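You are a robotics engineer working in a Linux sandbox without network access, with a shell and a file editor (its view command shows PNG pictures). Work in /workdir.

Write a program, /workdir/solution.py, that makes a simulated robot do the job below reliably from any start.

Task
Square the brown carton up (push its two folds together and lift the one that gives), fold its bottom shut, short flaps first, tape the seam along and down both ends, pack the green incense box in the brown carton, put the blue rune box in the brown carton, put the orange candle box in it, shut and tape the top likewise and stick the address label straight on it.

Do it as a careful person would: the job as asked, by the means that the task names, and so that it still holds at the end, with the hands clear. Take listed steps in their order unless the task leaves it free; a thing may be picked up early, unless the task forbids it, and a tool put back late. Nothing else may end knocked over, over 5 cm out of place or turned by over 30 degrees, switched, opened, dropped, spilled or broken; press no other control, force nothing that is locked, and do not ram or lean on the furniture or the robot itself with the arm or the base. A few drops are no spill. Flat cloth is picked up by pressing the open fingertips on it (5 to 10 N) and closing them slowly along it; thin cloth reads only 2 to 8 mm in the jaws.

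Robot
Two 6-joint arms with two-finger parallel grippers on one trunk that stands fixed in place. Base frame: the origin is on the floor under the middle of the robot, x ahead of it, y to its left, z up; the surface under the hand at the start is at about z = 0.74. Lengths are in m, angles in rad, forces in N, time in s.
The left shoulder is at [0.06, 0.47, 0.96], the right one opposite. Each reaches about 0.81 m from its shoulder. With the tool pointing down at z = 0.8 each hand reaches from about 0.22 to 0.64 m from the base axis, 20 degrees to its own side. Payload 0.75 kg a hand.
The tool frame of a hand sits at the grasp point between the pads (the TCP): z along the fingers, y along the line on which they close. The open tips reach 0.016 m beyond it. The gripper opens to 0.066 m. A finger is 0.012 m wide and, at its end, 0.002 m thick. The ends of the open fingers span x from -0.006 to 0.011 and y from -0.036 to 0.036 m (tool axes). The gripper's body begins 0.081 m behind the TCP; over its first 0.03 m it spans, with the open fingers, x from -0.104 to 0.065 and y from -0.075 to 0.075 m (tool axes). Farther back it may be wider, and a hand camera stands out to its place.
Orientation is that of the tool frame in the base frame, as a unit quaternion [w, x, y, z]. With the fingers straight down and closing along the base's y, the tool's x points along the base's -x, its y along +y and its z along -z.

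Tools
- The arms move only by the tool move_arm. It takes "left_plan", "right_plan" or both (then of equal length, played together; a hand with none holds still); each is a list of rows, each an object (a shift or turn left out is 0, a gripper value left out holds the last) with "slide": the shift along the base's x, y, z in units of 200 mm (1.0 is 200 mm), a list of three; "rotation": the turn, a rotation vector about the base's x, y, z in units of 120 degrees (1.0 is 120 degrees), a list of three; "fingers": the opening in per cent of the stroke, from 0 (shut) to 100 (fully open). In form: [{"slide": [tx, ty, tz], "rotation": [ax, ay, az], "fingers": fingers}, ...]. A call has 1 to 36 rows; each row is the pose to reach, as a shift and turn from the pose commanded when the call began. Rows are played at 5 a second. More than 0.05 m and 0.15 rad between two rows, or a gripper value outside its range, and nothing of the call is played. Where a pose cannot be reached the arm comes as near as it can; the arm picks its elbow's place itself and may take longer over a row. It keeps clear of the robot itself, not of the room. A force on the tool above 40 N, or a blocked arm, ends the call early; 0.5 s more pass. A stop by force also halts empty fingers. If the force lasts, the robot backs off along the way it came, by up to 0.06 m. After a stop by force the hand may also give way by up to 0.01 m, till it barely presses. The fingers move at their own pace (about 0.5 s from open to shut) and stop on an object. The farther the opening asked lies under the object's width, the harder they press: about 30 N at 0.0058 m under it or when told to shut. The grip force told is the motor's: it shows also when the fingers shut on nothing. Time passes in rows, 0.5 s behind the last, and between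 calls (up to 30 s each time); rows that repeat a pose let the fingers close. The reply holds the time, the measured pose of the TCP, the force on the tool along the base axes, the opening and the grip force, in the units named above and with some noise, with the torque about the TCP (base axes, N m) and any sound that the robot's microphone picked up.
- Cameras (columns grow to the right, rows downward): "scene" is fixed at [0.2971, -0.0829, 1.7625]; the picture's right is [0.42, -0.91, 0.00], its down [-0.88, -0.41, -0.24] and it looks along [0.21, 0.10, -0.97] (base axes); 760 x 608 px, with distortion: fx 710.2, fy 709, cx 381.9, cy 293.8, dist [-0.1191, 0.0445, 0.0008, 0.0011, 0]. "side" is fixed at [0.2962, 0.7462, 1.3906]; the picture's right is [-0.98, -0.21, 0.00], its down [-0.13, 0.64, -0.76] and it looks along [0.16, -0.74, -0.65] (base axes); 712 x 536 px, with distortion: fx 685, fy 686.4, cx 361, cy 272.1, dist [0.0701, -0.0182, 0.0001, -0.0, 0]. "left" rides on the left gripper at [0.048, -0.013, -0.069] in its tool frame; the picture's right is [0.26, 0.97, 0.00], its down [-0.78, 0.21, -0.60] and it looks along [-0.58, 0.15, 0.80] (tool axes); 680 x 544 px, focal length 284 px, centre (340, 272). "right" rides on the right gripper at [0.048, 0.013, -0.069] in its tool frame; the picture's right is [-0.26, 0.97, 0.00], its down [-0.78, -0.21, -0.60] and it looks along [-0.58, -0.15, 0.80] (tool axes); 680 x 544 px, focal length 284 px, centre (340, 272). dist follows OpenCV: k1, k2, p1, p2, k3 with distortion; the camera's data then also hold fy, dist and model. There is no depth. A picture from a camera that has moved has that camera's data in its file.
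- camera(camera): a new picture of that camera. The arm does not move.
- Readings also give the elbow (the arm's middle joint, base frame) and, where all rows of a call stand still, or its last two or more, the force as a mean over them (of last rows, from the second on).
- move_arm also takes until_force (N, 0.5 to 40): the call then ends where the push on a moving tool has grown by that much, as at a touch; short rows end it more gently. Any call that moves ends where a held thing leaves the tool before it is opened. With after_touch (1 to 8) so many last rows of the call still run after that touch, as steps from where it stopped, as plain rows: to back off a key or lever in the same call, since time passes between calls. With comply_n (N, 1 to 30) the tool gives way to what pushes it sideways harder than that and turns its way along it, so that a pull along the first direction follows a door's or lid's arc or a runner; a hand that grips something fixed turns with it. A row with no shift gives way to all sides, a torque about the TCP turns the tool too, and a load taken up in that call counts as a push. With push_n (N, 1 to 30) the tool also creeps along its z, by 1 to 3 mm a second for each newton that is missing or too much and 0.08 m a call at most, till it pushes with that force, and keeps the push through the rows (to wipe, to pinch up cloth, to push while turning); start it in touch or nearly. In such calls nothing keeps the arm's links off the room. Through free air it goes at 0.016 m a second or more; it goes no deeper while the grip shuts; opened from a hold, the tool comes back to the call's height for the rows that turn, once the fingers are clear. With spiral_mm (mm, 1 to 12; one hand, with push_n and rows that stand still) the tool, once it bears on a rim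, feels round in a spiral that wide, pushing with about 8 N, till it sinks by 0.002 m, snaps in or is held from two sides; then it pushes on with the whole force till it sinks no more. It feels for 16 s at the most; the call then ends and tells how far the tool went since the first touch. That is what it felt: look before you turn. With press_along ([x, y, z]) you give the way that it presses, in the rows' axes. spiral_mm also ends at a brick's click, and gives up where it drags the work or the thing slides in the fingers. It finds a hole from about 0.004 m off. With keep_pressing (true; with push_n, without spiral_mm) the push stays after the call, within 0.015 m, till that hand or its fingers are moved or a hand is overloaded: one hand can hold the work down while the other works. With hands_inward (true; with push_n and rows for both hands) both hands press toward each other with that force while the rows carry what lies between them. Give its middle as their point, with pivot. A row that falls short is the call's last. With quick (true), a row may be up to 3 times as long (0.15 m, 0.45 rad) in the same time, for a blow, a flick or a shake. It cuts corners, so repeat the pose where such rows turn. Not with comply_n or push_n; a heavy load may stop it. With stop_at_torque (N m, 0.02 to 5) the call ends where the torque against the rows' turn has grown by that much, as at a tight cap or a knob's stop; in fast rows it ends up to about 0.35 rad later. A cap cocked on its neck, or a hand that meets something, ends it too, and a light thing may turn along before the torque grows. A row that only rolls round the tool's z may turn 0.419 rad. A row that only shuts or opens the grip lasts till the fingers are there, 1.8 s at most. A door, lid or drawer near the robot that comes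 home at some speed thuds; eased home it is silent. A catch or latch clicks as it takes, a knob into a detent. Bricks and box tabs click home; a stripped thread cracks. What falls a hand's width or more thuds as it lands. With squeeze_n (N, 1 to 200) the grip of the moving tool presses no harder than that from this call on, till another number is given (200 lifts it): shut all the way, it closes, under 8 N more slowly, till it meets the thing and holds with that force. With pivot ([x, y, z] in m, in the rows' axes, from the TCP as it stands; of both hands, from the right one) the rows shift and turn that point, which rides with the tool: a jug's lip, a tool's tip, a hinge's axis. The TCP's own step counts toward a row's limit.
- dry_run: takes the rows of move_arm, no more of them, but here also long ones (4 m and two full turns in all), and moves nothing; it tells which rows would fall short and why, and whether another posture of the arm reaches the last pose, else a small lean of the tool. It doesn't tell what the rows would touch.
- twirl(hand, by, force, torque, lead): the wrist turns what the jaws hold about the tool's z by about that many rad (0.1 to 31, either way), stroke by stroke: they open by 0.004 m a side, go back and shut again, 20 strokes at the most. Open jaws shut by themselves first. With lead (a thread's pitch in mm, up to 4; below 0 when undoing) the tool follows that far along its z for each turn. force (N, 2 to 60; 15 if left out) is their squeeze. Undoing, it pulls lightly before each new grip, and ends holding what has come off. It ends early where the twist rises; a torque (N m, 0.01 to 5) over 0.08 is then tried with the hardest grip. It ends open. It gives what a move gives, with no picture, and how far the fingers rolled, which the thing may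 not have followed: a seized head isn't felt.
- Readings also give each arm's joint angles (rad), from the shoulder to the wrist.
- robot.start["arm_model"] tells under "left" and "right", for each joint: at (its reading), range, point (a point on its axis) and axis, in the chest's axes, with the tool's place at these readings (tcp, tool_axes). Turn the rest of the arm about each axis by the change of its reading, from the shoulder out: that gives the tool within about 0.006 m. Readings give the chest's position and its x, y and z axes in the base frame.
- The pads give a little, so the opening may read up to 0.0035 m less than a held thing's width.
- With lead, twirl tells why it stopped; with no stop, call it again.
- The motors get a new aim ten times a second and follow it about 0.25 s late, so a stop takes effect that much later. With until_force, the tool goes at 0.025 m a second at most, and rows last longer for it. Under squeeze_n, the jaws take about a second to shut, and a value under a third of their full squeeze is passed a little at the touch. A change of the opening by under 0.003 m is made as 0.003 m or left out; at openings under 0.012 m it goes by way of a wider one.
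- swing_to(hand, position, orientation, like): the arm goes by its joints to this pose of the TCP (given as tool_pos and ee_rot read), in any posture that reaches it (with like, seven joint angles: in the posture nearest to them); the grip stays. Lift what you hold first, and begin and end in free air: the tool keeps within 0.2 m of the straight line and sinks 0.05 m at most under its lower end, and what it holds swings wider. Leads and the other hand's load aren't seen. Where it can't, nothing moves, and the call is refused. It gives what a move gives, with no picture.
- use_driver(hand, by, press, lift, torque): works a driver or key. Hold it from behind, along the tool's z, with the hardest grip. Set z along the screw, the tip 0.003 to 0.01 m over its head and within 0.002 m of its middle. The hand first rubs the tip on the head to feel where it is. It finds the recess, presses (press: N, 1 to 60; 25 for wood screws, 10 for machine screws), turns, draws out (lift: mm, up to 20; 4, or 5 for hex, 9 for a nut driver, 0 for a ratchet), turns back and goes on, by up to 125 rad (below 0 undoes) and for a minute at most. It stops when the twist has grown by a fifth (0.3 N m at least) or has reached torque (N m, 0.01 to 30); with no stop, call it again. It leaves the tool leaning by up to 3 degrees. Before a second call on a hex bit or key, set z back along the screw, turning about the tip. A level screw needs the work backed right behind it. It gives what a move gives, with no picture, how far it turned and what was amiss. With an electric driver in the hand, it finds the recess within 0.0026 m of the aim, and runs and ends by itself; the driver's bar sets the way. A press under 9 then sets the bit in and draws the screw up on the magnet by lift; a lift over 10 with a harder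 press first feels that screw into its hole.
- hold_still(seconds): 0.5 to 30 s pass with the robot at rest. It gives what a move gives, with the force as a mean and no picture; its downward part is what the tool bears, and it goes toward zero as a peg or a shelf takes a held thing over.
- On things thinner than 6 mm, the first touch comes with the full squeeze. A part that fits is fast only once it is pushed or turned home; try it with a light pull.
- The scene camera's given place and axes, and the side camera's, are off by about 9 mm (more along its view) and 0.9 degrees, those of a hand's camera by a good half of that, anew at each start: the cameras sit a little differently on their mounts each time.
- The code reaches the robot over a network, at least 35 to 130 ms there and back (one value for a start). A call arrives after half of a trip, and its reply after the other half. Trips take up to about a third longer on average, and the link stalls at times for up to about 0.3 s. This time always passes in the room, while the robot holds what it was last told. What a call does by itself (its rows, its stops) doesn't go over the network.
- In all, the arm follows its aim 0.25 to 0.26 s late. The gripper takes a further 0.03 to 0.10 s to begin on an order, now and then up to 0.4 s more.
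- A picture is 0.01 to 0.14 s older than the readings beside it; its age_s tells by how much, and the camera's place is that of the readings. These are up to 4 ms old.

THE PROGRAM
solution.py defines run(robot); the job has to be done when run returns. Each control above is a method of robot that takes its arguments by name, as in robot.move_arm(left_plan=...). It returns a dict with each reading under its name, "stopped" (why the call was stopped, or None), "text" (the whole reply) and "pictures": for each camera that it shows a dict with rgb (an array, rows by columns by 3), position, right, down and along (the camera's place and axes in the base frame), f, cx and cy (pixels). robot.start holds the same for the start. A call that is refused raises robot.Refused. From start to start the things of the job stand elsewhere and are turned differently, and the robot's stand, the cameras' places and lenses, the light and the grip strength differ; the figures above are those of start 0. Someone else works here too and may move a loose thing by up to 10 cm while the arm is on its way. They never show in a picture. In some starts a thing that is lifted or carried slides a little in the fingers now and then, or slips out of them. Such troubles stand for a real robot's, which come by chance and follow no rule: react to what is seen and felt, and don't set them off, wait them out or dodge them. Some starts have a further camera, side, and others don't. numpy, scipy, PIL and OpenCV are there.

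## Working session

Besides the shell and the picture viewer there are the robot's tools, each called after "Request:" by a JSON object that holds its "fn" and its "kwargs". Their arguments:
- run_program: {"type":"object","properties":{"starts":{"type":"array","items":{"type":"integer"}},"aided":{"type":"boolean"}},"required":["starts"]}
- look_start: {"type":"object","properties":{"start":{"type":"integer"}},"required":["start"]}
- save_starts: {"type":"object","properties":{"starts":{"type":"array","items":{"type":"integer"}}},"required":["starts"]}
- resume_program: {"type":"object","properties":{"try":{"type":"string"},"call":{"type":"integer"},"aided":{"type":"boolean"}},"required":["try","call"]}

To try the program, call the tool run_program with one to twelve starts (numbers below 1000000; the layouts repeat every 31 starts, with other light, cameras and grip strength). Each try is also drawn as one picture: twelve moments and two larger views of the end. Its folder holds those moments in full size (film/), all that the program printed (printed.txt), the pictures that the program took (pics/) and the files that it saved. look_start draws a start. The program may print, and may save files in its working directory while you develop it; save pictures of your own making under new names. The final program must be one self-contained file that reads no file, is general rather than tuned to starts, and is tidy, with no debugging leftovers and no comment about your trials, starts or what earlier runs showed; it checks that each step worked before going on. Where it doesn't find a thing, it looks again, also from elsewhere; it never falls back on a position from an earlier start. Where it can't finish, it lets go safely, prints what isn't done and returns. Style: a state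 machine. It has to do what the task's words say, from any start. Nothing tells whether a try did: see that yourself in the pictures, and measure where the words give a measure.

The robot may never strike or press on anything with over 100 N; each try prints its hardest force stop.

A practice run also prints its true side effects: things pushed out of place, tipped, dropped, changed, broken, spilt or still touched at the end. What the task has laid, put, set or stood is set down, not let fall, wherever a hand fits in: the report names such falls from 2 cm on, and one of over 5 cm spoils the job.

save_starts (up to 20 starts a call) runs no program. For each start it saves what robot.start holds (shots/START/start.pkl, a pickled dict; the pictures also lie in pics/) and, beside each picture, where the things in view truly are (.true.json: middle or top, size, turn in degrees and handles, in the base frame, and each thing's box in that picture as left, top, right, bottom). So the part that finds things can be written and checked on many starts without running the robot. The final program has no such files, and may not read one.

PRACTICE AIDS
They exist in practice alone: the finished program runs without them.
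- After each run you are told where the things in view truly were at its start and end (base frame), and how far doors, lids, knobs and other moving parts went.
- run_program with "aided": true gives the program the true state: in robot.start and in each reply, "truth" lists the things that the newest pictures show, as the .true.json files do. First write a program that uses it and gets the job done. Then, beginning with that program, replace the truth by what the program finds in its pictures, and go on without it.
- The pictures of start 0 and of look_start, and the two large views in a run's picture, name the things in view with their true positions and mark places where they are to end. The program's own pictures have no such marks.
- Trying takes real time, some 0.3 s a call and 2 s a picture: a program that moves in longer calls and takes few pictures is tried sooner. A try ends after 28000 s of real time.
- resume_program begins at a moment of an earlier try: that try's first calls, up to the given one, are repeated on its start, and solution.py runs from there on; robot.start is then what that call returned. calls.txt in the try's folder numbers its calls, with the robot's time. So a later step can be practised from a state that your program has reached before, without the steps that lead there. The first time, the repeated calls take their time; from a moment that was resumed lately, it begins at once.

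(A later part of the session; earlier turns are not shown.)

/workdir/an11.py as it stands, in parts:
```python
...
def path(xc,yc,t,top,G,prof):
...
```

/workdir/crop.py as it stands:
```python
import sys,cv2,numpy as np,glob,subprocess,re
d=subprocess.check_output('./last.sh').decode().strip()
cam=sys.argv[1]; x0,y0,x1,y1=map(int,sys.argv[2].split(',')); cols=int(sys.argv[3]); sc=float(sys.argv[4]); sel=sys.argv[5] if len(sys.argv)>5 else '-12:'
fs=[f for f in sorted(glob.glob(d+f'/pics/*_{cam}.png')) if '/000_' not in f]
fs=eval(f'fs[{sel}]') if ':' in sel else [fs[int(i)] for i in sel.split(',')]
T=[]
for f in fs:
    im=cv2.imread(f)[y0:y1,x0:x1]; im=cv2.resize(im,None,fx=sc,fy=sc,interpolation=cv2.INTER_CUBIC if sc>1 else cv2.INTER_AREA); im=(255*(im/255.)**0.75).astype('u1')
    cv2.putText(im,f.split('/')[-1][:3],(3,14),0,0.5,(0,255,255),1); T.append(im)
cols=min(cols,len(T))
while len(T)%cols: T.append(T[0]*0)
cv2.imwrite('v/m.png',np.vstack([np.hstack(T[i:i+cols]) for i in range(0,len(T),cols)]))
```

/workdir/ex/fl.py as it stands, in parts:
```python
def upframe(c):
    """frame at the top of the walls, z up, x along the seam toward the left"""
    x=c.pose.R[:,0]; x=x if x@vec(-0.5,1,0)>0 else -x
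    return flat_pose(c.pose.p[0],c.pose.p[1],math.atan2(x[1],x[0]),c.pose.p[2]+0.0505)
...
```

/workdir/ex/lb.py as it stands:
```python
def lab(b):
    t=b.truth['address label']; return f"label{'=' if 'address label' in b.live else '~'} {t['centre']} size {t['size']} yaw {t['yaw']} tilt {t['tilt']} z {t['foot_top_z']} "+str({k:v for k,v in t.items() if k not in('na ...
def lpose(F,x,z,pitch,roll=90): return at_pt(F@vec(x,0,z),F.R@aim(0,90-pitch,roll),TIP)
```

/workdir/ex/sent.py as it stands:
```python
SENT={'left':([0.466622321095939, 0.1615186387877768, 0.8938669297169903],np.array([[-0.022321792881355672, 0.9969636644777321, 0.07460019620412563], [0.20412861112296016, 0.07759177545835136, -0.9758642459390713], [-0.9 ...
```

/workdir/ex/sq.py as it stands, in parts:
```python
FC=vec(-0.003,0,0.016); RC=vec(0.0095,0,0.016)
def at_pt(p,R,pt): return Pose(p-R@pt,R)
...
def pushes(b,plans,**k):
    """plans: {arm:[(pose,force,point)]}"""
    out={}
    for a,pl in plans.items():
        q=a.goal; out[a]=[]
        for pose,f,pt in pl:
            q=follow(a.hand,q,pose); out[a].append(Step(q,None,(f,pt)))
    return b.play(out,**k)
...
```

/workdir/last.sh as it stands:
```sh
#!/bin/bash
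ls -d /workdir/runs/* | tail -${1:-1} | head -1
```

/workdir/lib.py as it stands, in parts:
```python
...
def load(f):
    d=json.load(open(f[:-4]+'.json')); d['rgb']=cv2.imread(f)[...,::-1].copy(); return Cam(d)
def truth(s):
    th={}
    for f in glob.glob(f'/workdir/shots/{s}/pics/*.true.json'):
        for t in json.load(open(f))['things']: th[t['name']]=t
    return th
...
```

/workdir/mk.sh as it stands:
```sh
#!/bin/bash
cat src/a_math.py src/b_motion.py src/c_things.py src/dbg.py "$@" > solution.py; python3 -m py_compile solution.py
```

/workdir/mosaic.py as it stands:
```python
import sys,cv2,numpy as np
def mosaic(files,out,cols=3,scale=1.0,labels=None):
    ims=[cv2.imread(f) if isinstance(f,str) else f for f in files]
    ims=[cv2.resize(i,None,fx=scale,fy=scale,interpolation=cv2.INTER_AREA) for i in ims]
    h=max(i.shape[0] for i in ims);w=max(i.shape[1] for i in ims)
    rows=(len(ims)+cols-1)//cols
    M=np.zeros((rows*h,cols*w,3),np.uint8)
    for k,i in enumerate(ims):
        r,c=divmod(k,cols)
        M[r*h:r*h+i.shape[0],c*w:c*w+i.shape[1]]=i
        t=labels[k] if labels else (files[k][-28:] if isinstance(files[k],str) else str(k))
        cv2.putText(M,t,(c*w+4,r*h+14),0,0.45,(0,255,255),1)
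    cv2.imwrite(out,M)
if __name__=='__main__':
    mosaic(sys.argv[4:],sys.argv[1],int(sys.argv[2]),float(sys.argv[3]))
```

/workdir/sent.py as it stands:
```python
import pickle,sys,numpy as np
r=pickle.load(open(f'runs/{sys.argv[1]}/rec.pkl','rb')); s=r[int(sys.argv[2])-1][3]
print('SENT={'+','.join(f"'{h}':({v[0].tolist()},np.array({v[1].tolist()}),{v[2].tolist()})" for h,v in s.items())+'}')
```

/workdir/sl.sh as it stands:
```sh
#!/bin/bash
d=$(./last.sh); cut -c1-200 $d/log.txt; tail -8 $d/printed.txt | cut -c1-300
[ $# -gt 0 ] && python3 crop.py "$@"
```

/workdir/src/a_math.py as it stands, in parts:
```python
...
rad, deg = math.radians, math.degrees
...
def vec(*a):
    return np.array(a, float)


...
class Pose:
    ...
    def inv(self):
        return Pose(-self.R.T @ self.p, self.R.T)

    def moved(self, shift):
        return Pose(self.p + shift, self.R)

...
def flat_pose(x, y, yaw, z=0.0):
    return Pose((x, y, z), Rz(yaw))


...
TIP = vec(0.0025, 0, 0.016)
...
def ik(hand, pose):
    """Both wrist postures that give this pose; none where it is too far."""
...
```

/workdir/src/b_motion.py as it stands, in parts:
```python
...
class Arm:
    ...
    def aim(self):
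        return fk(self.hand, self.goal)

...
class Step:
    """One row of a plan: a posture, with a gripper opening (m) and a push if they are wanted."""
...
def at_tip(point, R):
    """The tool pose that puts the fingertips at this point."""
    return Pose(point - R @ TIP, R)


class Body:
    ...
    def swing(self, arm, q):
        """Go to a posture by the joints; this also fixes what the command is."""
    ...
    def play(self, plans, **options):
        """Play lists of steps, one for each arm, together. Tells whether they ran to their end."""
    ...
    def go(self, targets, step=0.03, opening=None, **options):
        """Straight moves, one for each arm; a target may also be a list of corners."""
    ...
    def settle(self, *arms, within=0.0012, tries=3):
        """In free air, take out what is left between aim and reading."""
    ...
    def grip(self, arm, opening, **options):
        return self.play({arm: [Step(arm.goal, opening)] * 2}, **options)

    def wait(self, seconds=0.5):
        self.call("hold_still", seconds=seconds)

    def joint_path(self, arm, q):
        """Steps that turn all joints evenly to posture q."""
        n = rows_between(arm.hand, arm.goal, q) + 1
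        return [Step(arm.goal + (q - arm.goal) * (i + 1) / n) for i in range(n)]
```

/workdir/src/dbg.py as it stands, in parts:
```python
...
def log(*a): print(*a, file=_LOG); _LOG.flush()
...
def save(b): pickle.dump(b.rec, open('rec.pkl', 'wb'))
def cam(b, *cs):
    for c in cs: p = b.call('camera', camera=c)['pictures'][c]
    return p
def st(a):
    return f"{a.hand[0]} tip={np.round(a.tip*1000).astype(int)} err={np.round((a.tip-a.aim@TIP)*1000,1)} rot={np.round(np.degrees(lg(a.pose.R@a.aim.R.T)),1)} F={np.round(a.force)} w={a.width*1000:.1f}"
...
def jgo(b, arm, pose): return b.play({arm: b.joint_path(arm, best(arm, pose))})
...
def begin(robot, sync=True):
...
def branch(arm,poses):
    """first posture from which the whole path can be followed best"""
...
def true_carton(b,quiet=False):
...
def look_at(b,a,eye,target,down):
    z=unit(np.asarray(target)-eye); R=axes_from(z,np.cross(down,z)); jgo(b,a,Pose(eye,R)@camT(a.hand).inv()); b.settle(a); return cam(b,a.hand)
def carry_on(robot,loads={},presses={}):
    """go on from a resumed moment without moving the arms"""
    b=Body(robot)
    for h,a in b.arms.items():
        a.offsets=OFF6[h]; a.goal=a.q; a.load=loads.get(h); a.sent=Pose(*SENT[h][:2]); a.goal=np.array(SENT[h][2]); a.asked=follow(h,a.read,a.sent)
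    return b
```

View /workdir/v/m.png

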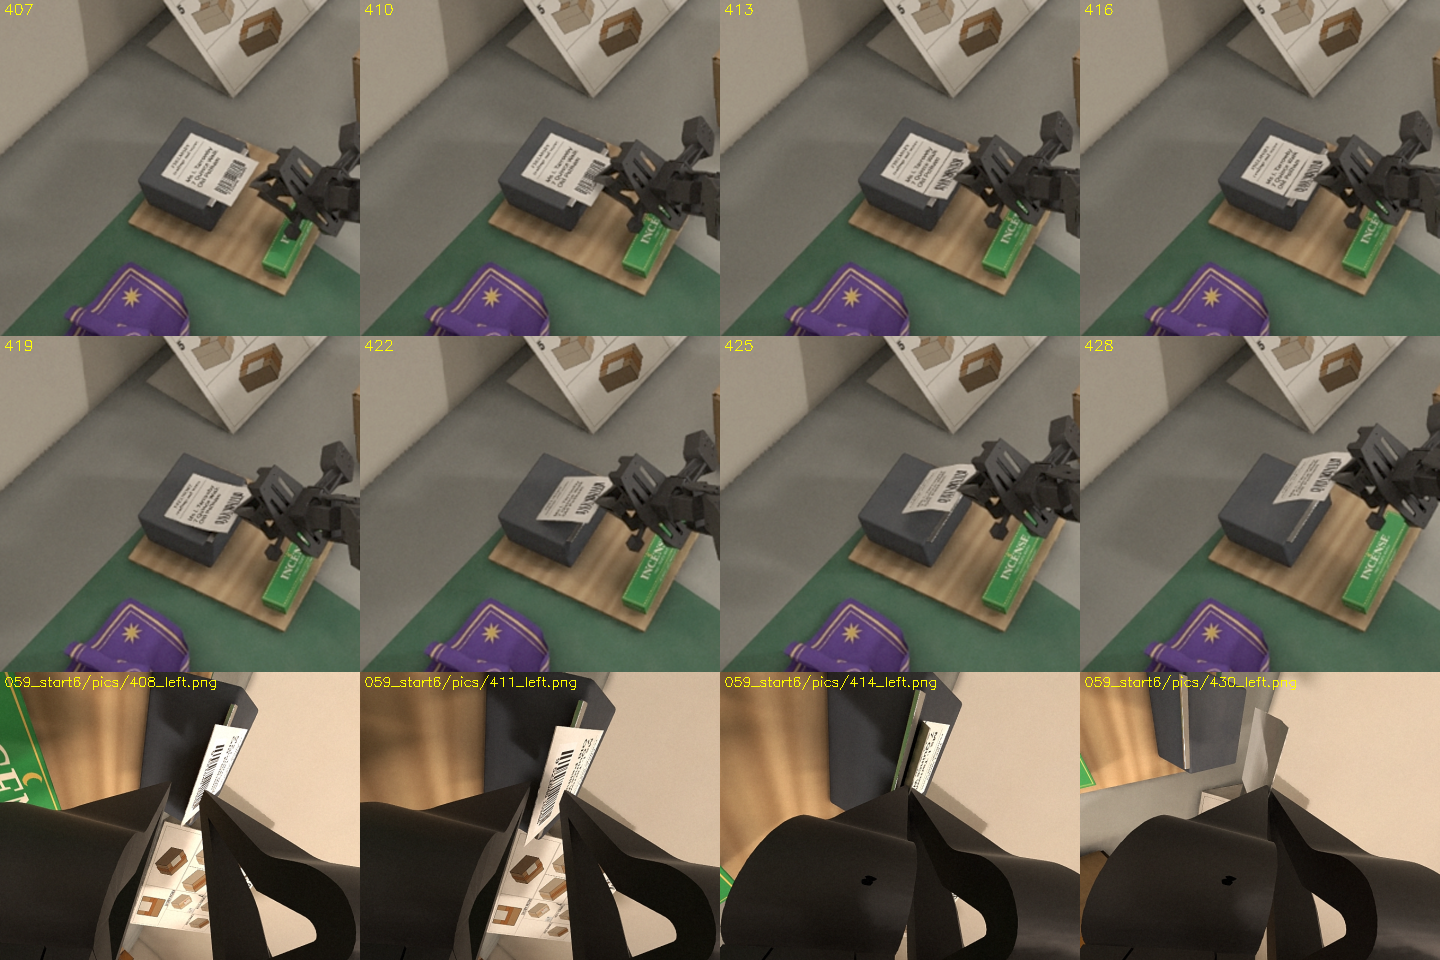

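```bash
cd /workdir; python3 sent.py 059_start6 29 > ex/sent.py; cat > ex/e40.py <<'E'
def run(robot):
    b=carry_on(robot); L,R=b.left,b.right; A=(L,R)
    cam(b,'side','scene'); U=upframe(true_carton(b))
    F=U@flat_pose(0,0.028,math.pi,0.0035)
    def r_(n): 
        cam(b,'side'); log(n,st(L)); t=b.truth['address label']; log('   ',np.round((F.inv()@t['centre'])*1e3),'yaw',round(t['yaw']-deg(U.yaw)+90,1),'tilt',t['tilt'],t['foot_top_z'],'address label' in b.live)
    def rp(x,z,f=0,y=0): return at_pt(F@vec(x,y,z),F.R@aim(180,45),RC),-Z*f,RC
    q=branch(L,[lpose(F,-0.02,0.1,30),lpose(F,-0.044,0.012,30)]); b.play({L:b.joint_path(L,q)}); b.settle(L); r_('over')
    b.go({L:lpose(F,-0.02,0.068,30)},0.006); r_('touch')
    for z in(0.05,0.03,0.013):
        b.go({L:lpose(F,0.057-math.sqrt(0.1**2-z*z),z,30)},0.004); r_('z %.3f'%z)
    q=branch(R,[rp(0.06,0.05)[0],rp(0.04,0)[0]]); s=b.joint_path(R,q); s[0].opening=0; b.play({R:s}); b.settle(R)
    pushes(b,{R:[rp(0.04,z,f) for z,f in((0.03,0),(0.015,0),(0.006,0),(0,0),(0,3),(0,6),(0,6))]}); r_('pressed')
    pushes(b,{R:[rp(x,0,6) for x in np.linspace(0.04,0.0,6)]}); r_('wiped')
    b.grip(L,0.012); r_('open'); b.go({L:lpose(F,-0.075,0.016,30)},0.005); r_('back'); b.go({L:lpose(F,-0.16,0.08,30)}); r_('away')
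    pushes(b,{R:[rp(x,0,6) for x in np.linspace(0.0,-0.052,8)]}); r_('wiped')
    b.go({R:[rp(-0.05,0.03)[0],rp(0.12,0.1)[0]]}); r_('done'); b.wait(5); r_('later'); true_carton(b)
    b.play({L:[Step(L.goal,0.066)]}); look_at(b,L,F@vec(-0.12,-0.1,0.09),F@vec(0,0,0),-Z)
    save(b)
E
./mk.sh ex/sent.py ex/sq.py ex/fl.py ex/lb.py ex/e40.py
```

```text
(no output)
```

Request:
{"fn": "resume_program", "kwargs": {"try": "059_start6", "call": 374, "aided": true}}

```text
start 6: the program ran to its end; ended at 493 s after 36 calls; force stops 0; side effects: none; picture: runs/060_start6/film.png
truly, at the start (base frame, m): brown carton middle [0.465, 0.035, 0.742], turned -90.0 degrees; green incense box middle [0.488, 0.293, 0.762], turned -78.0 degrees; brown carton inside top [0.42, 0.035, 0.818], turned -90.0 degrees; blue rune box middle [0.417, -0.432, 0.765], turned -78.0 degrees; orange candle box middle [0.508, -0.388, 0.774], turned -67.0 degrees; address label middle [0.622, 0.315, 0.824], turned -81.0 degrees; brown carton back bottom flap middle [0.376, -0.115, 0.751], turned to 0.0 degrees (shut 90.0, open 0.0); brown carton left bottom flap middle [0.38, 0.07, 0.748], turned to 0.0 degrees (shut 90.0, open 0.0); brown carton front bottom flap middle [0.376, 0.035, 0.742], turned to 0.0 degrees (shut 90.0, open 0.0); brown carton back wall middle [0.465, -0.115, 0.751], turned to 178.0 degrees (shut 90.0, open 0.0); brown carton left wall middle [0.465, 0.07, 0.748], turned to 2.0 degrees (shut 90.0, open 0.0); brown carton left top flap middle [0.55, 0.07, 0.748], turned to 0.0 degrees (shut 90.0, open 0.0); brown carton back top flap middle [0.554, -0.115, 0.751], turned to 0.0 degrees (shut 90.0, open 0.0); brown carton front top flap middle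 [0.554, 0.035, 0.742], turned to 0.0 degrees (shut 90.0, open 0.0); order board middle [0.587, 0.309, 0.744], turned -81.0 degrees
truly, at the end (base frame, m): brown carton middle [0.389, 0.001, 0.866], turned -87.0 degrees; green incense box middle [0.488, 0.293, 0.762], turned -78.0 degrees; brown carton inside top [0.466, 0.005, 0.911], turned -87.0 degrees; blue rune box middle [0.417, -0.432, 0.765], turned -78.0 degrees; orange candle box middle [0.508, -0.388, 0.774], turned -67.0 degrees; address label middle [0.432, -0.001, 0.919], turned -177.0 degrees; brown carton front bottom flap middle [0.427, 0.003, 0.917], turned to 90.0 degrees (shut 90.0, open 0.0); brown carton left bottom flap middle [0.463, 0.078, 0.913], turned to 89.7 degrees (shut 90.0, open 0.0); brown carton right bottom flap middle [0.469, -0.069, 0.913], turned to 89.7 degrees (shut 90.0, open 0.0); brown carton back bottom flap middle [0.505, 0.007, 0.917], turned to 89.7 degrees (shut 90.0, open 0.0); brown carton left wall middle [0.461, 0.116, 0.866], turned to 89.9 degrees (shut 90.0, open 0.0); brown carton right wall middle [0.471, -0.107, 0.866], turned to 89.9 degrees (shut 90.0, open 0.0); brown carton front top flap middle [0.39, 0.001, 0.778], turned to 1.3 degrees (shut 90.0, open 0.0); brown carton back wall middle [0.543, 0.008, 0.866], turned to 90.1 degrees (shut 90.0, open 0.0); brown carton left top flap middle [0.461, 0.117, 0.781], turned to -0.4 degrees (shut 90.0, open 0.0); order board middle [0.587, 0.309, 0.744], turned -81.0 degrees
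truly, parts that move: brown carton back bottom flap turns from 90 (shut) to 0 (open) degrees: 0 at the start, 0 to 89.9 on the way, 89.7 at the end; brown carton left bottom flap turns from 90 (shut) to 0 (open) degrees: 0 at the start, 0 to 89.7 on the way, 89.7 at the end; brown carton front bottom flap turns from 90 (shut) to 0 (open) degrees: 0 at the start, 0 to 90 on the way, 90 at the end; brown carton back wall turns from 90 (shut) to 0 (open) degrees: 178 at the start, 90.1 to 178 on the way, 90.1 at the end; brown carton left wall turns from 90 (shut) to 0 (open) degrees: 2 at the start, 2 to 89.9 on the way, 89.9 at the end; brown carton left top flap turns from 90 (shut) to 0 (open) degrees: 0 at the start, -0.4 to 0 on the way, -0.4 at the end; brown carton back top flap turns from 90 (shut) to 0 (open) degrees: 0 at the start, 0 to 5.4 on the way, 5.4 at the end; brown carton front top flap turns from 90 (shut) to 0 (open) degrees: 0 at the start, -3.8 to 1.3 on the way, 1.3 at the end
```

```bash
cd /workdir; ./sl.sh side 300,140,520,340 5 1.4; cp v/m.png v/m1.png; python3 mosaic.py v/m2.png 1 0.8 $(ls $(./last.sh)/pics/*left.png | grep -v /000_ | tail -1); python3 -c "
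from PIL import Image
a,b=Image.open('v/m1.png'),Image.open('v/m2.png'); c=Image.new('RGB',(max(a.width,b.width),a.height+b.height)); c.paste(a,(0,0)); c.paste(b,(0,a.height)); c.save('v/m.png')"
```

```text
#2 TC [452. -17. 866.] head 91.3 z [ 0.  0. -1.] skew 89.9 rms 0.6 bb=90 fb=90 lb=90 rb=90
left branch slack 0.76 err 0.0000 [  38.   22.   85. -115.  -48.    4.] [  36.   26.   96. -101.  -45.  -18.]
over l tip=[ 423    2 1020] err=[-0.4  0.1  0.6] rot=[-0.1 -0.2  0. ] F=[-6.  5. -1.] w=0.0
    [15. -5. 69.] yaw -179.3 tilt 43 [0.953, 1.026] True
touch l tip=[423   2 987] err=[-0.9 -0.3 -0.5] rot=[ 0.1 -0.1 -0.3] F=[1. 0. 2.] w=0.0
    [15. -5. 36.] yaw -179.3 tilt 43 [0.919, 0.993] True
z 0.050 l tip=[423  12 970] err=[-0.8  0.3 -0.3] rot=[ 0.1 -0.2 -0.1] F=[ 0. -2.  4.] w=0.0
    [11. -5. 27.] yaw -179.3 tilt 31 [0.919, 0.975] True
z 0.030 l tip=[422  21 949] err=[-1.6 -0.2 -0.7] rot=[ 0.  -0.1 -0.3] F=[ 1. -1.  2.] w=0.0
    [ 7. -6. 17.] yaw -179.3 tilt 18 [0.919, 0.955] True
z 0.013 l tip=[422  23 933] err=[-1.6 -1.8 -0.2] rot=[ 0.   0.  -0.1] F=[ 1. -1.  4.] w=0.0
    [ 5. -5.  9.] yaw -179.3 tilt 0 [0.919, 0.939] True
right branch slack 0.73 err 0.0000 [  34.   20.   88. -133.  -55.  100.] [  36.   25.   90. -129.  -49.   95.]
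pressed l tip=[422  23 932] err=[-1.2 -1.5 -0.5] rot=[-0.1  0.2  0.1] F=[ 2. -2.  3.] w=0.0
    [ 5. -5.  9.] yaw -179.3 tilt 0 [0.919, 0.938] True
wiped l tip=[431  31 932] err=[ 7.7  6.  -0.4] rot=[-0.1  0.1  1.3] F=[1. 2. 4.] w=0.0
    [-1.  5.  9.] yaw -178.3 tilt 0 [0.919, 0.938] True
open l tip=[428  29 931] err=[ 4.7  4.3 -1.6] rot=[-0.   0.2  0.7] F=[-0.  0.  2.] w=12.0
    [-10.  -3.   7.] yaw -178.3 tilt 0 [0.919, 0.936] True
back l tip=[421  57 936] err=[-1.9 -0.1 -0.2] rot=[-0.2 -0.1 -0.4] F=[ 7. -6. -2.] w=12.0
    [-12.  -3.  -1.] yaw -178.3 tilt 0 [0.919, 0.92] True
away l tip=[420 143 999] err=[-0.3  0.4 -0.6] rot=[-0.  -0.   0.1] F=[ 8. -4. -1.] w=12.0
    [-12.  -3.  -1.] yaw -178.3 tilt 0 [0.919, 0.92] True
wiped l tip=[419 143 999] err=[-1.1  0.6 -0.9] rot=[ 0.   0.  -0.1] F=[ 5. -3. -3.] w=12.0
    [-64.  -4.  -1.] yaw -178.3 tilt 0 [0.919, 0.92] True
done l tip=[419 143 999] err=[-1.3  0.8 -0.9] rot=[ 0.   0.  -0.1] F=[ 6. -2. -2.] w=12.0
    [-64.  -4.  -1.] yaw -178.3 tilt 0 [0.919, 0.92] True
later l tip=[419 144 999] err=[-1.7  1.2 -0.9] rot=[ 0.1  0.2 -0. ] F=[ 5. -3. -2.] w=12.0
    [-64.  -4.  -1.] yaw -178.3 tilt 0 [0.919, 0.92] True
#32 TC [452.  51. 866.] head 92.5 z [-0. -0. -1.] skew 89.9 rms 1.0 bb=90 fb=90 lb=90 rb=90
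```

View /workdir/v/m.png

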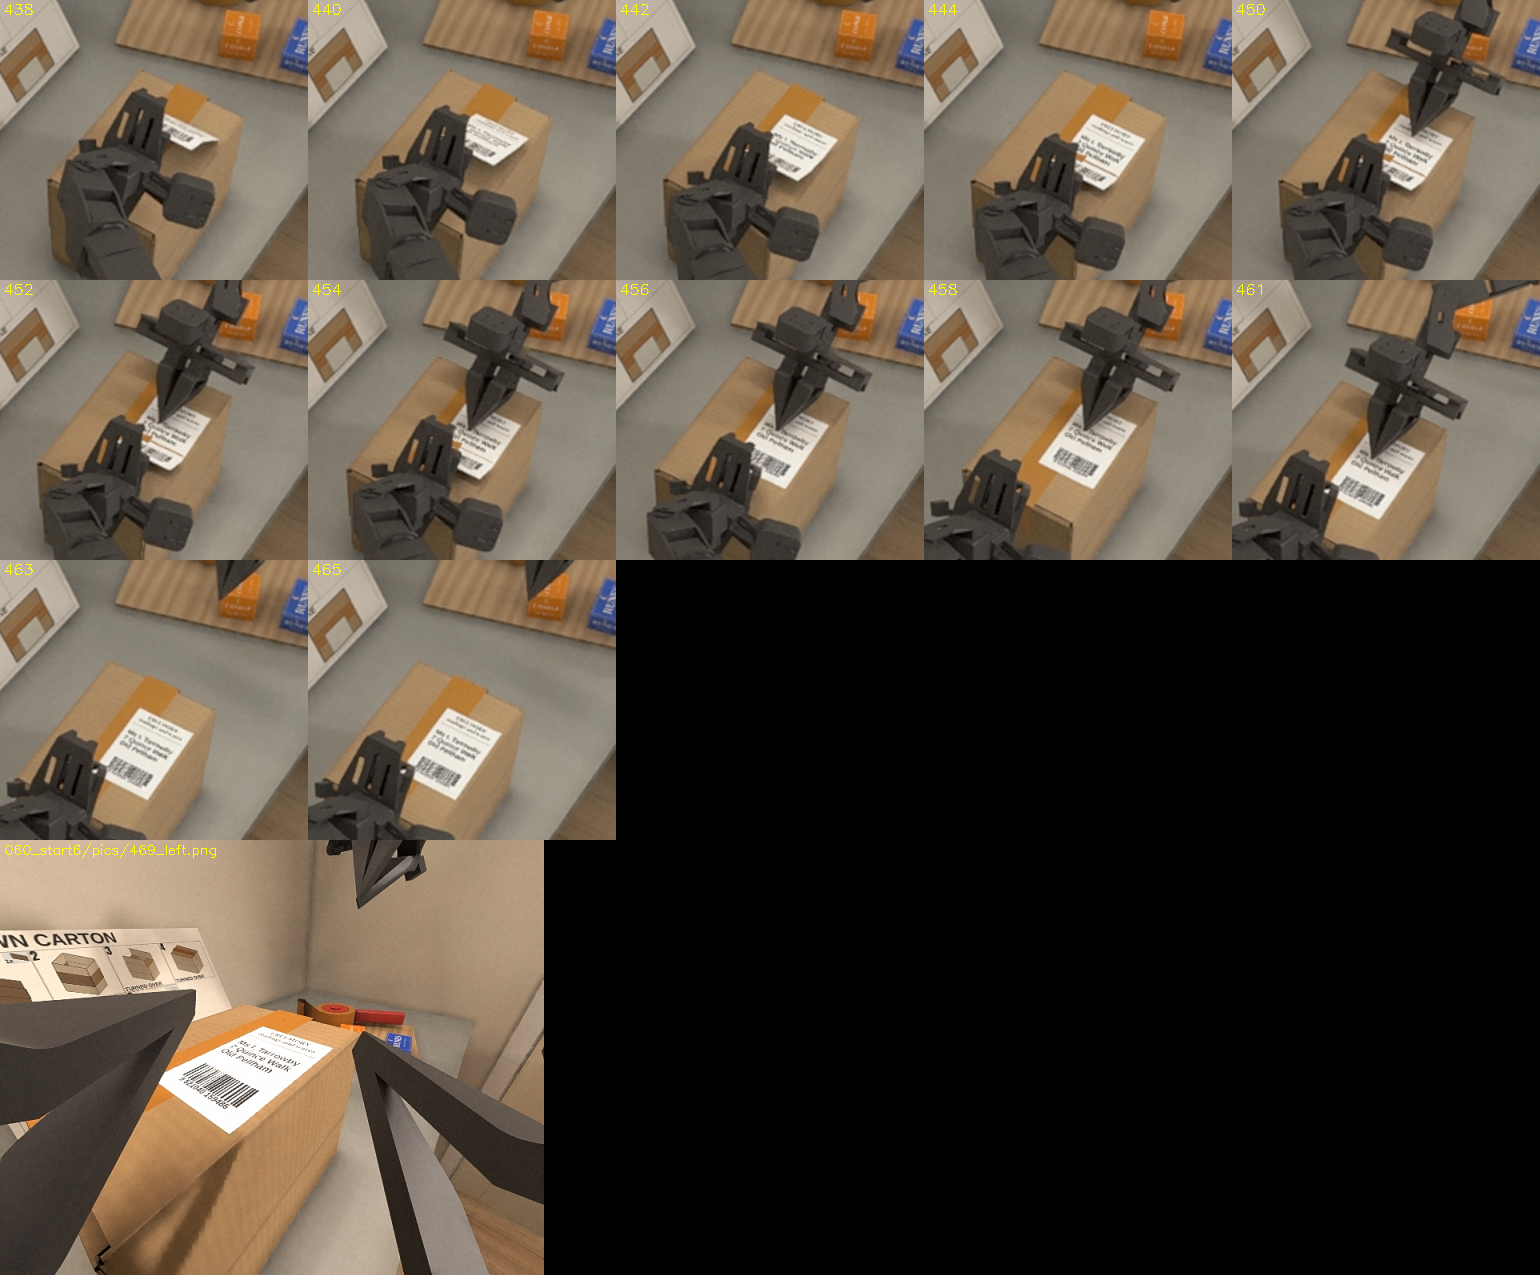

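```bash
cd /workdir; cat lib.py | head -60; cat an5.py; python3 mosaic.py v/m.png 6 0.42 $(for i in $(seq 0 29); do echo shots/$i/pics/000_scene.png; done)
```

```text
import json,glob,pickle,sys,os
exec(open('/workdir/src/kin.py').read()); exec(open('/workdir/src/cam0.py').read())
from mosaic import mosaic
def load(f):
    d=json.load(open(f[:-4]+'.json')); d['rgb']=cv2.imread(f)[...,::-1].copy(); return Cam(d)
def truth(s):
    th={}
    for f in glob.glob(f'/workdir/shots/{s}/pics/*.true.json'):
        for t in json.load(open(f))['things']: th[t['name']]=t
    return th
def grid(im,res,step=0.02):
    im=im.copy(); h,w=im.shape[:2]; k=step/res
    for i in range(-40,41):
        x=int(round(w/2+i*k)); y=int(round(h/2-i*k))
        ov=im.copy(); cv2.line(ov,(x,0),(x,h),(0,255,255),1); cv2.line(ov,(0,y),(w,y),(0,255,255),1); im=cv2.addWeighted(ov,0.3,im,0.7,0)
        cv2.putText(im,str(int(round(i*step*1000))),(x+1,h-4),0,0.35,(255,255,0),1); cv2.putText(im,str(int(round(i*step*1000))),(2,y-1),0,0.35,(255,255,0),1)
    return im
from lib import *
ims=[]
for s in range(31):
    T=truth(s); c=T.get('brown carton',{'centre':[0,0],'yaw':0})
    cam=load(f'shots/{s}/pics/000_scene.png')
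    im=cam.rect(np.array([0.47,0,0.745]),np.array([0,-1.,0]),np.array([1.,0,0]),420,230,0.0033)[...,::-1].copy()
    for x in(0.2,0.4,0.6): 
        v=int(115-(x-0.47)/0.0033); cv2.line(im,(0,v),(419,v),(0,255,255),1)
    cv2.line(im,(210,0),(210,229),(0,255,255),1)
    cv2.putText(im,f"{s} {c['centre'][0]:.2f} {c['centre'][1]:.2f} {c['yaw']:.0f}",(3,222),0,0.5,(255,255,255),1)
    ims.append(im)
ims+= [ims[0]*0]*4
cv2.imwrite('v/z.png',np.vstack([np.hstack(ims[i:i+5]) for i in range(0,35,5)]))
```

View /workdir/v/m.png

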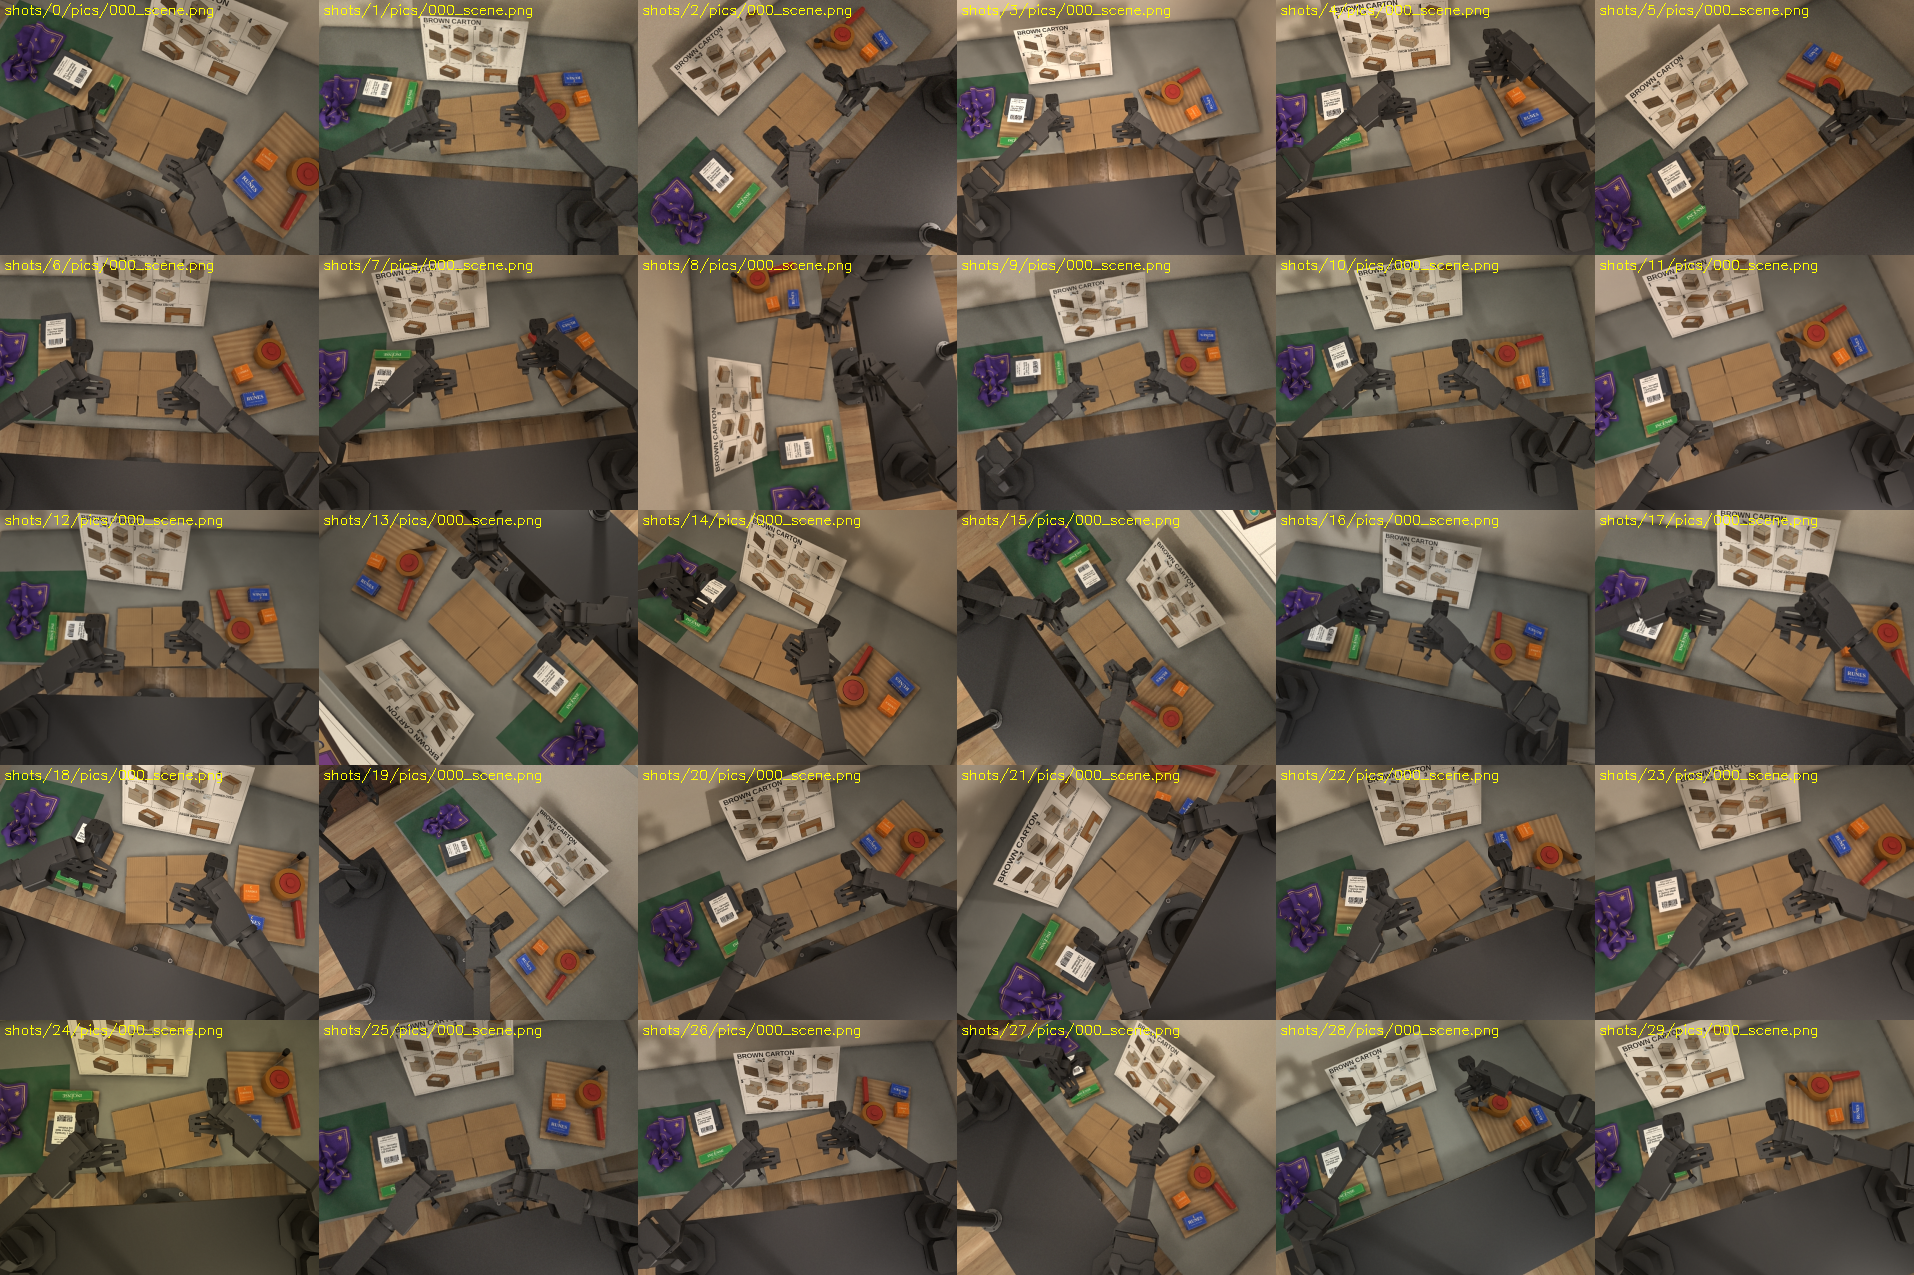

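```bash
cd /workdir; python3 an5.py; python3 - <<'E'
import json,glob,sys
sys.path.insert(0,'/workdir')
from lib import *
for s in range(31):
    T=truth(s); f=lambda n:(' '.join('%5.0f'%(v*1000) for v in T[n]['centre'][:2])+' %4.0f'%T[n]['yaw']) if n in T else '  --------------'
    print('%2d'%s,'|'.join(f(n) for n in('brown carton','carton leaflet','red tape gun','address label','blue rune box')))
print(truth(0)['carton leaflet']); print({n for s in range(31) for n in truth(s)})
E
```

```text
 0   465    85  -90|  --------------|  --------------|  516   379   -3|  422  -314 -114
 1   417    10  -81|  --------------|  516  -360 -159|  530   389   -6|  658  -465   96
 2   --------------|  --------------|  --------------|  522   383  -89|  434  -542  -16
 3   464    30  -87|  --------------|  --------------|  543   330 -100|  507  -586   12
 4   359   -70  -79|  --------------|  --------------|  503   278  -86|  351  -465  -79
 5   481    77  -90|  --------------|  --------------|  550   385  -90|  721  -392  105
 6   465    35  -90|  --------------|  --------------|  622   315  -81|  417  -432  -78
 7   453    33  -84|  --------------|  506  -355 -150|  466   328   81|  663  -436  105
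 8   465     9 -105|  --------------|  --------------|  500   335  -90|  437  -350  -94
 9   440    48  -79|  --------------|  489  -362 -175|  539   356   -2|  595  -504   80
10   385   -16  -86|  --------------|  --------------|  508   309  -74|  340  -569   -4
11   492    33  -91|  --------------|  --------------|  550   285  -90|  485  -582    2
12   421    36  -88|  --------------|  472  -338 -164|  425   280  178|  604  -456   91
13   --------------|  --------------|  511  -359 -153|  416   318 -177|  663  -450  102
14   415    48  -79|  --------------|  482  -347  177|  494   325  -91|  568  -501   72
15   --------------|  --------------|  417  -446  -68|  528   280  175|  520  -302 -173
16   365   135  -90|  --------------|  457  -313 -178|  332   445    4|  558  -458   77
17   --------------|  --------------|  --------------|  371   361   -5|  353  -384  -87
18   411    24  -72|  --------------|  --------------|  489   308  -95|  390  -326  -87
19   504    50  -91|  --------------|  --------------|  529   326   72|  435  -330  -93
20   415    35  -90|  --------------|  --------------|  485   315  -84|  526  -352 -166
21   459    -1 -104|  --------------|  --------------|  463   290   88|  380  -369  -92
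22   379    41  -76|  --------------|  --------------|  492   302 -113|  503  -303  172
23   --------------|  --------------|  --------------|  547   262  -94|  568  -399 -172
24   414    57  -80|  --------------|  --------------|  450   340   84|  450  -325  -97
25   465    35  -90|  --------------|  --------------|  500   285  -90|  455  -359 -117
26   434    65  -82|  --------------|  580  -343  172|  581   392  -79|  653  -505   67
27   360    48  -75|  --------------|  583  -442   85|  471   382  -13|  425  -522  -20
28   331    42   -6|  --------------|  440  -478  100|  444   329  -91|  309  -597   -5
29   412    91  -95|  --------------|  --------------|  500   335  -90|  394  -486  -19
30   465    85  -90|  --------------|  --------------|  423   318 -177|  686  -469   99Traceback (most recent call last):
  File "<stdin>", line 7, in <module>
KeyError: 'carton leaflet'
```

View /workdir/v/z.png

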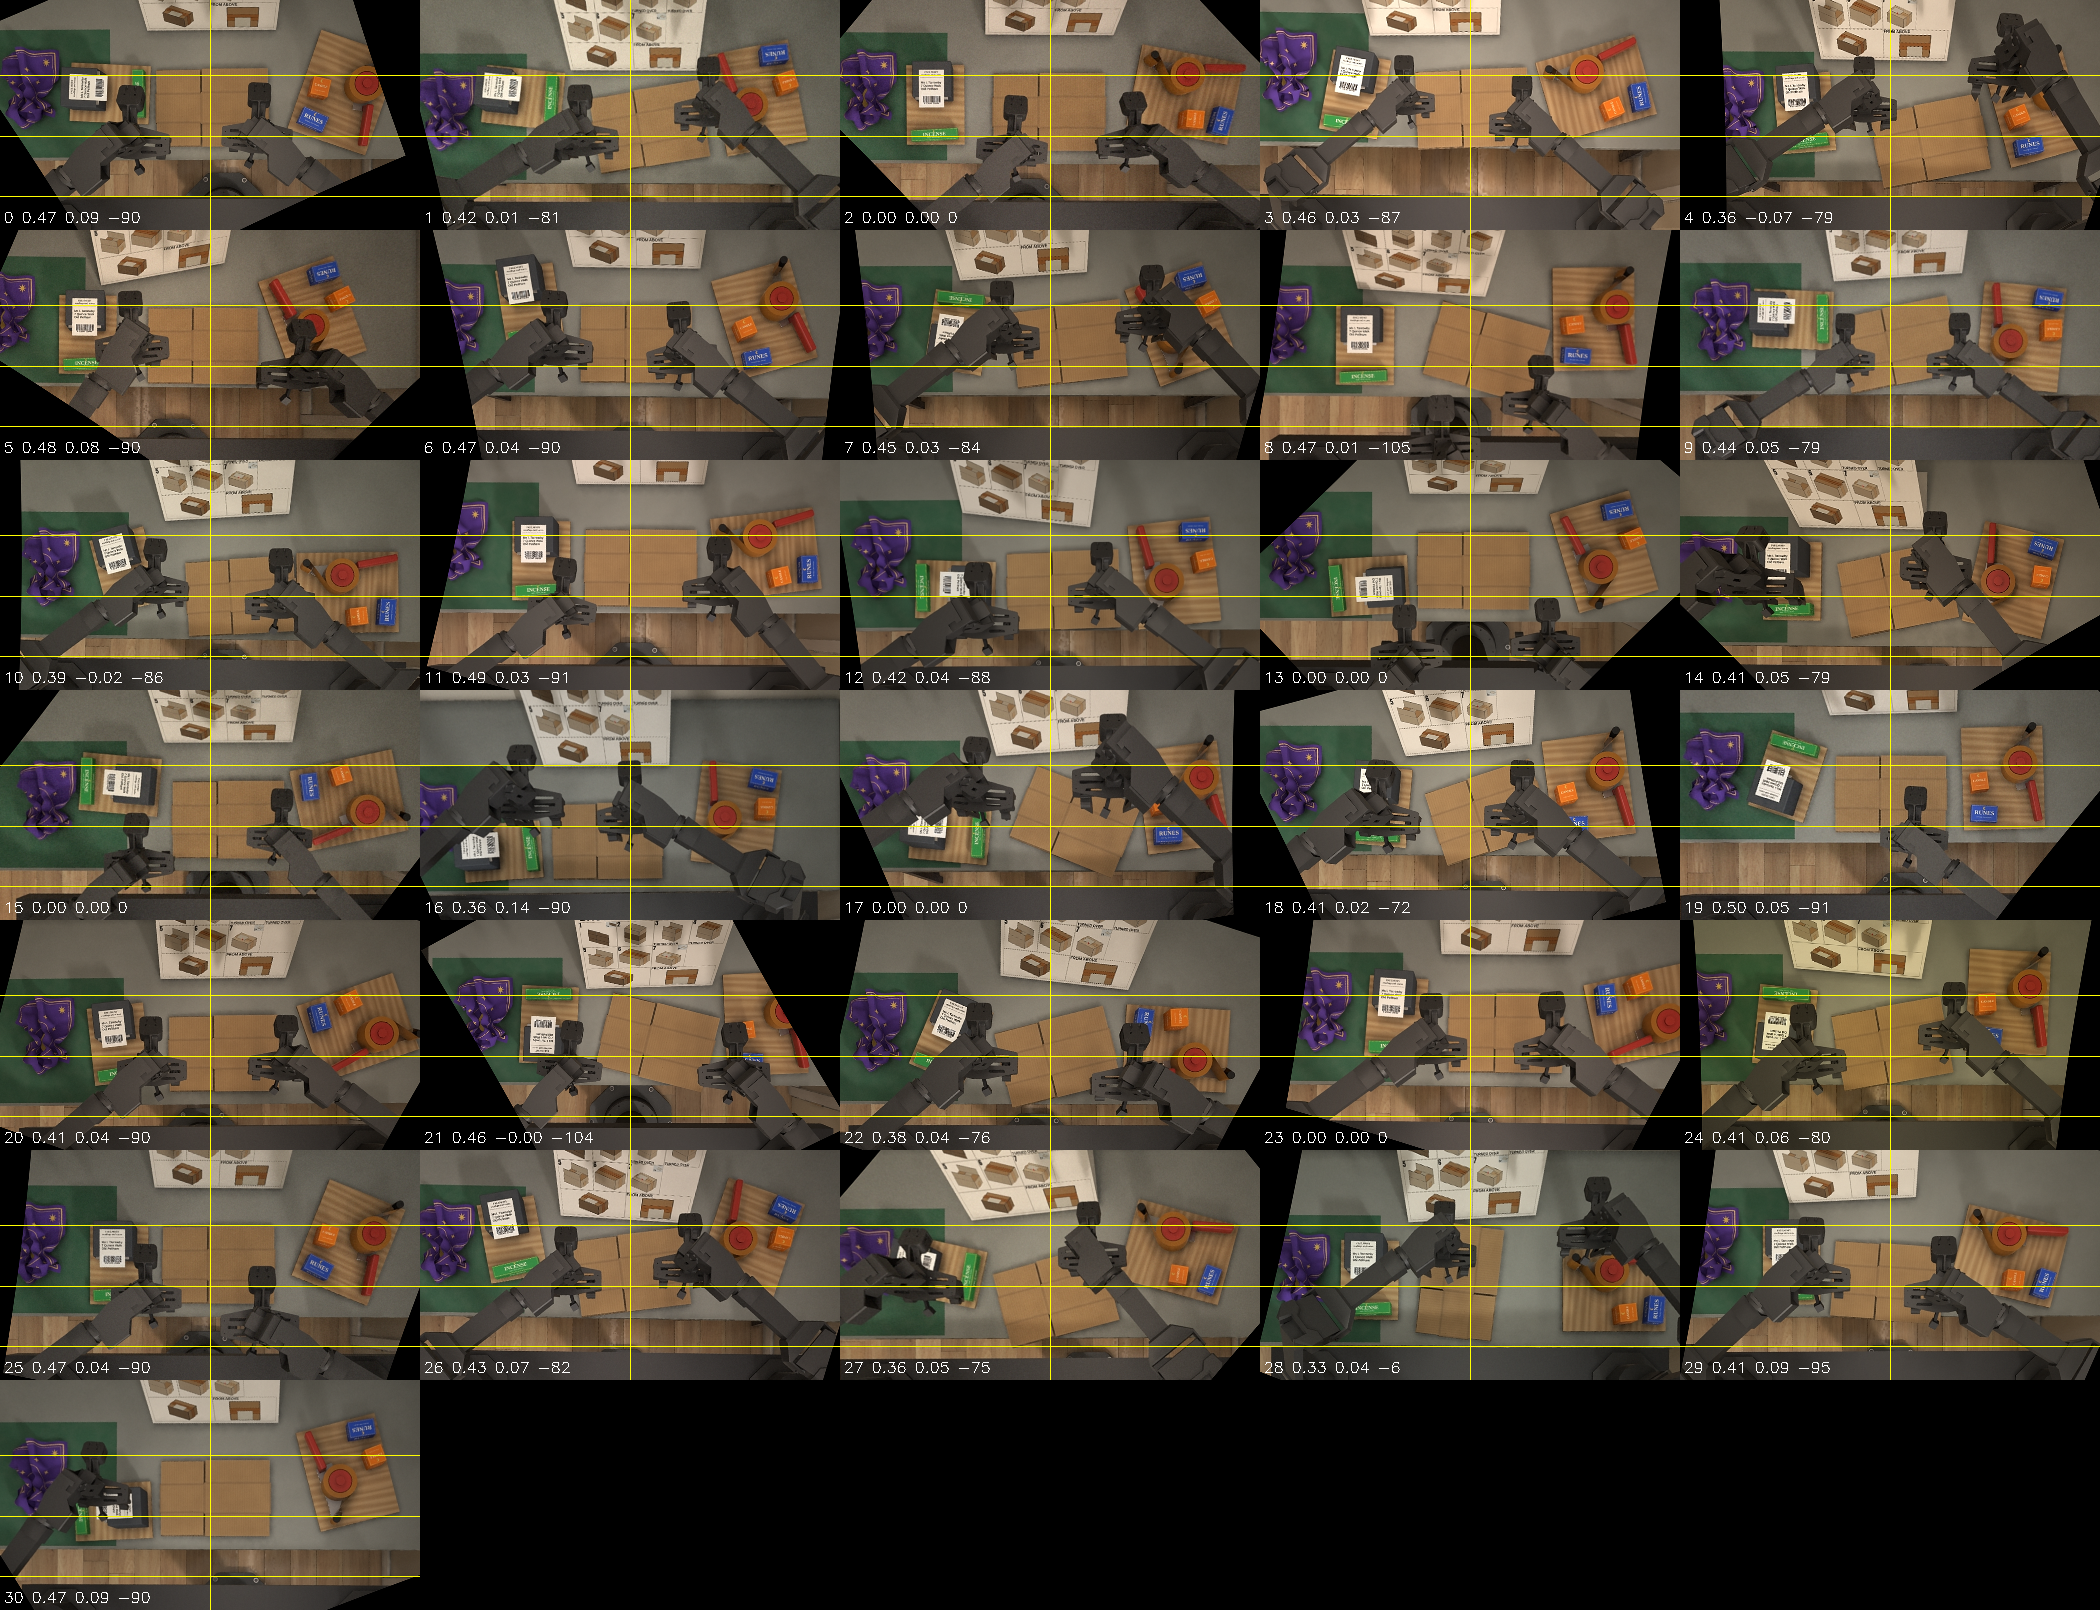

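```bash
cd /workdir; cat > ex/e41.py <<'E'
def run(robot):
    b=begin(robot); L,R=b.left,b.right; A=(L,R)
    cam(b,'side','scene'); way=1
    jgo(b,L,at_tip(vec(0.3,0.3,1.0),aim(-30,20)))
    for lean,roll,op in((0,0,0),(10,0,0),(20,0,0),(30,0,0),(45,0,0),(10,180,0),(20,180,0),(30,180,0),(40,180,0),(20,90,0),(40,90,0),(20,90,0.066)):
        c0=np.array(b.truth['brown carton']['centre']); p=vec(c0[0],c0[1]-0.09,0.751); pt=RC if roll==0 else FC if roll==180 else TIP+vec(0,0.034*(op>0),0)
        P=lambda dx,z,f=0:(at_pt(p+vec(dx,0,z),aim(55,lean,roll),pt),-Z*f,pt)
        q=branch(R,[P(0,0.06)[0],P(0,0)[0]])
        if np.abs(q-R.goal).max()>1: b.go({R:R.aim.moved(Z*0.1)}); b.swing(R,ik('right',P(0,0.14)[0])[int(q[4]<0)])
        s=b.joint_path(R,q); s[0].opening=op; b.play({R:s})
        pushes(b,{R:[P(0,0.03),P(0,0.015),P(0,0.005),P(0,0),P(0,0,4),P(0,0,7)]+[P(way*x,0,7) for x in np.linspace(0,0.03,5)]}); s=st(R)
        pushes(b,{R:[P(way*0.03,0),P(way*0.03,0.02),P(way*0.03,0.06)]}); cam(b,'side'); log(lean,roll,op,np.round((b.truth['brown carton']['centre']-c0)*1e3),'brown carton' in b.live,s)
        way=-1 if b.truth['brown carton']['centre'][0]>0.46 else 1
    save(b)
E
./mk.sh ex/sq.py ex/e41.py; python3 - <<'E'
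import json,glob,collections
c=collections.Counter()
for f in glob.glob('/workdir/shots/*/pics/000_*.json'):
    if 'true' in f: continue
    d=json.load(open(f)); c[(f.split('_')[-1],d.get('model'),tuple(sorted(d)))]+=1
for k,v in c.items(): print(k,v)
import numpy as np
for n in('scene','side','left'):
    D=[json.load(open(f'/workdir/shots/{s}/pics/000_{n}.json')) for s in range(31)]
    print(n,np.round(np.min([d['position'] for d in D],0),2),np.round(np.max([d['position'] for d in D],0),2),min(d['f'] for d in D),max(d['f'] for d in D))
E
```

```text
('left.json', None, ('age_s', 'along', 'cx', 'cy', 'down', 'f', 'position', 'right')) 31
('scene.json', 'radial', ('age_s', 'along', 'cx', 'cy', 'dist', 'down', 'f', 'fy', 'model', 'position', 'right')) 31
('side.json', 'radial', ('age_s', 'along', 'cx', 'cy', 'dist', 'down', 'f', 'fy', 'model', 'position', 'right')) 31
('right.json', None, ('age_s', 'along', 'cx', 'cy', 'down', 'f', 'position', 'right')) 31
scene [ 0.02 -0.33  1.73] [0.58 0.25 2.2 ] 527.4 742.2
side [-0.41 -0.7   1.36] [0.69 1.18 2.32] 491.4 712.8
left [0.22 0.03 1.03] [0.35 0.72 1.15] 283.6 283.6
```

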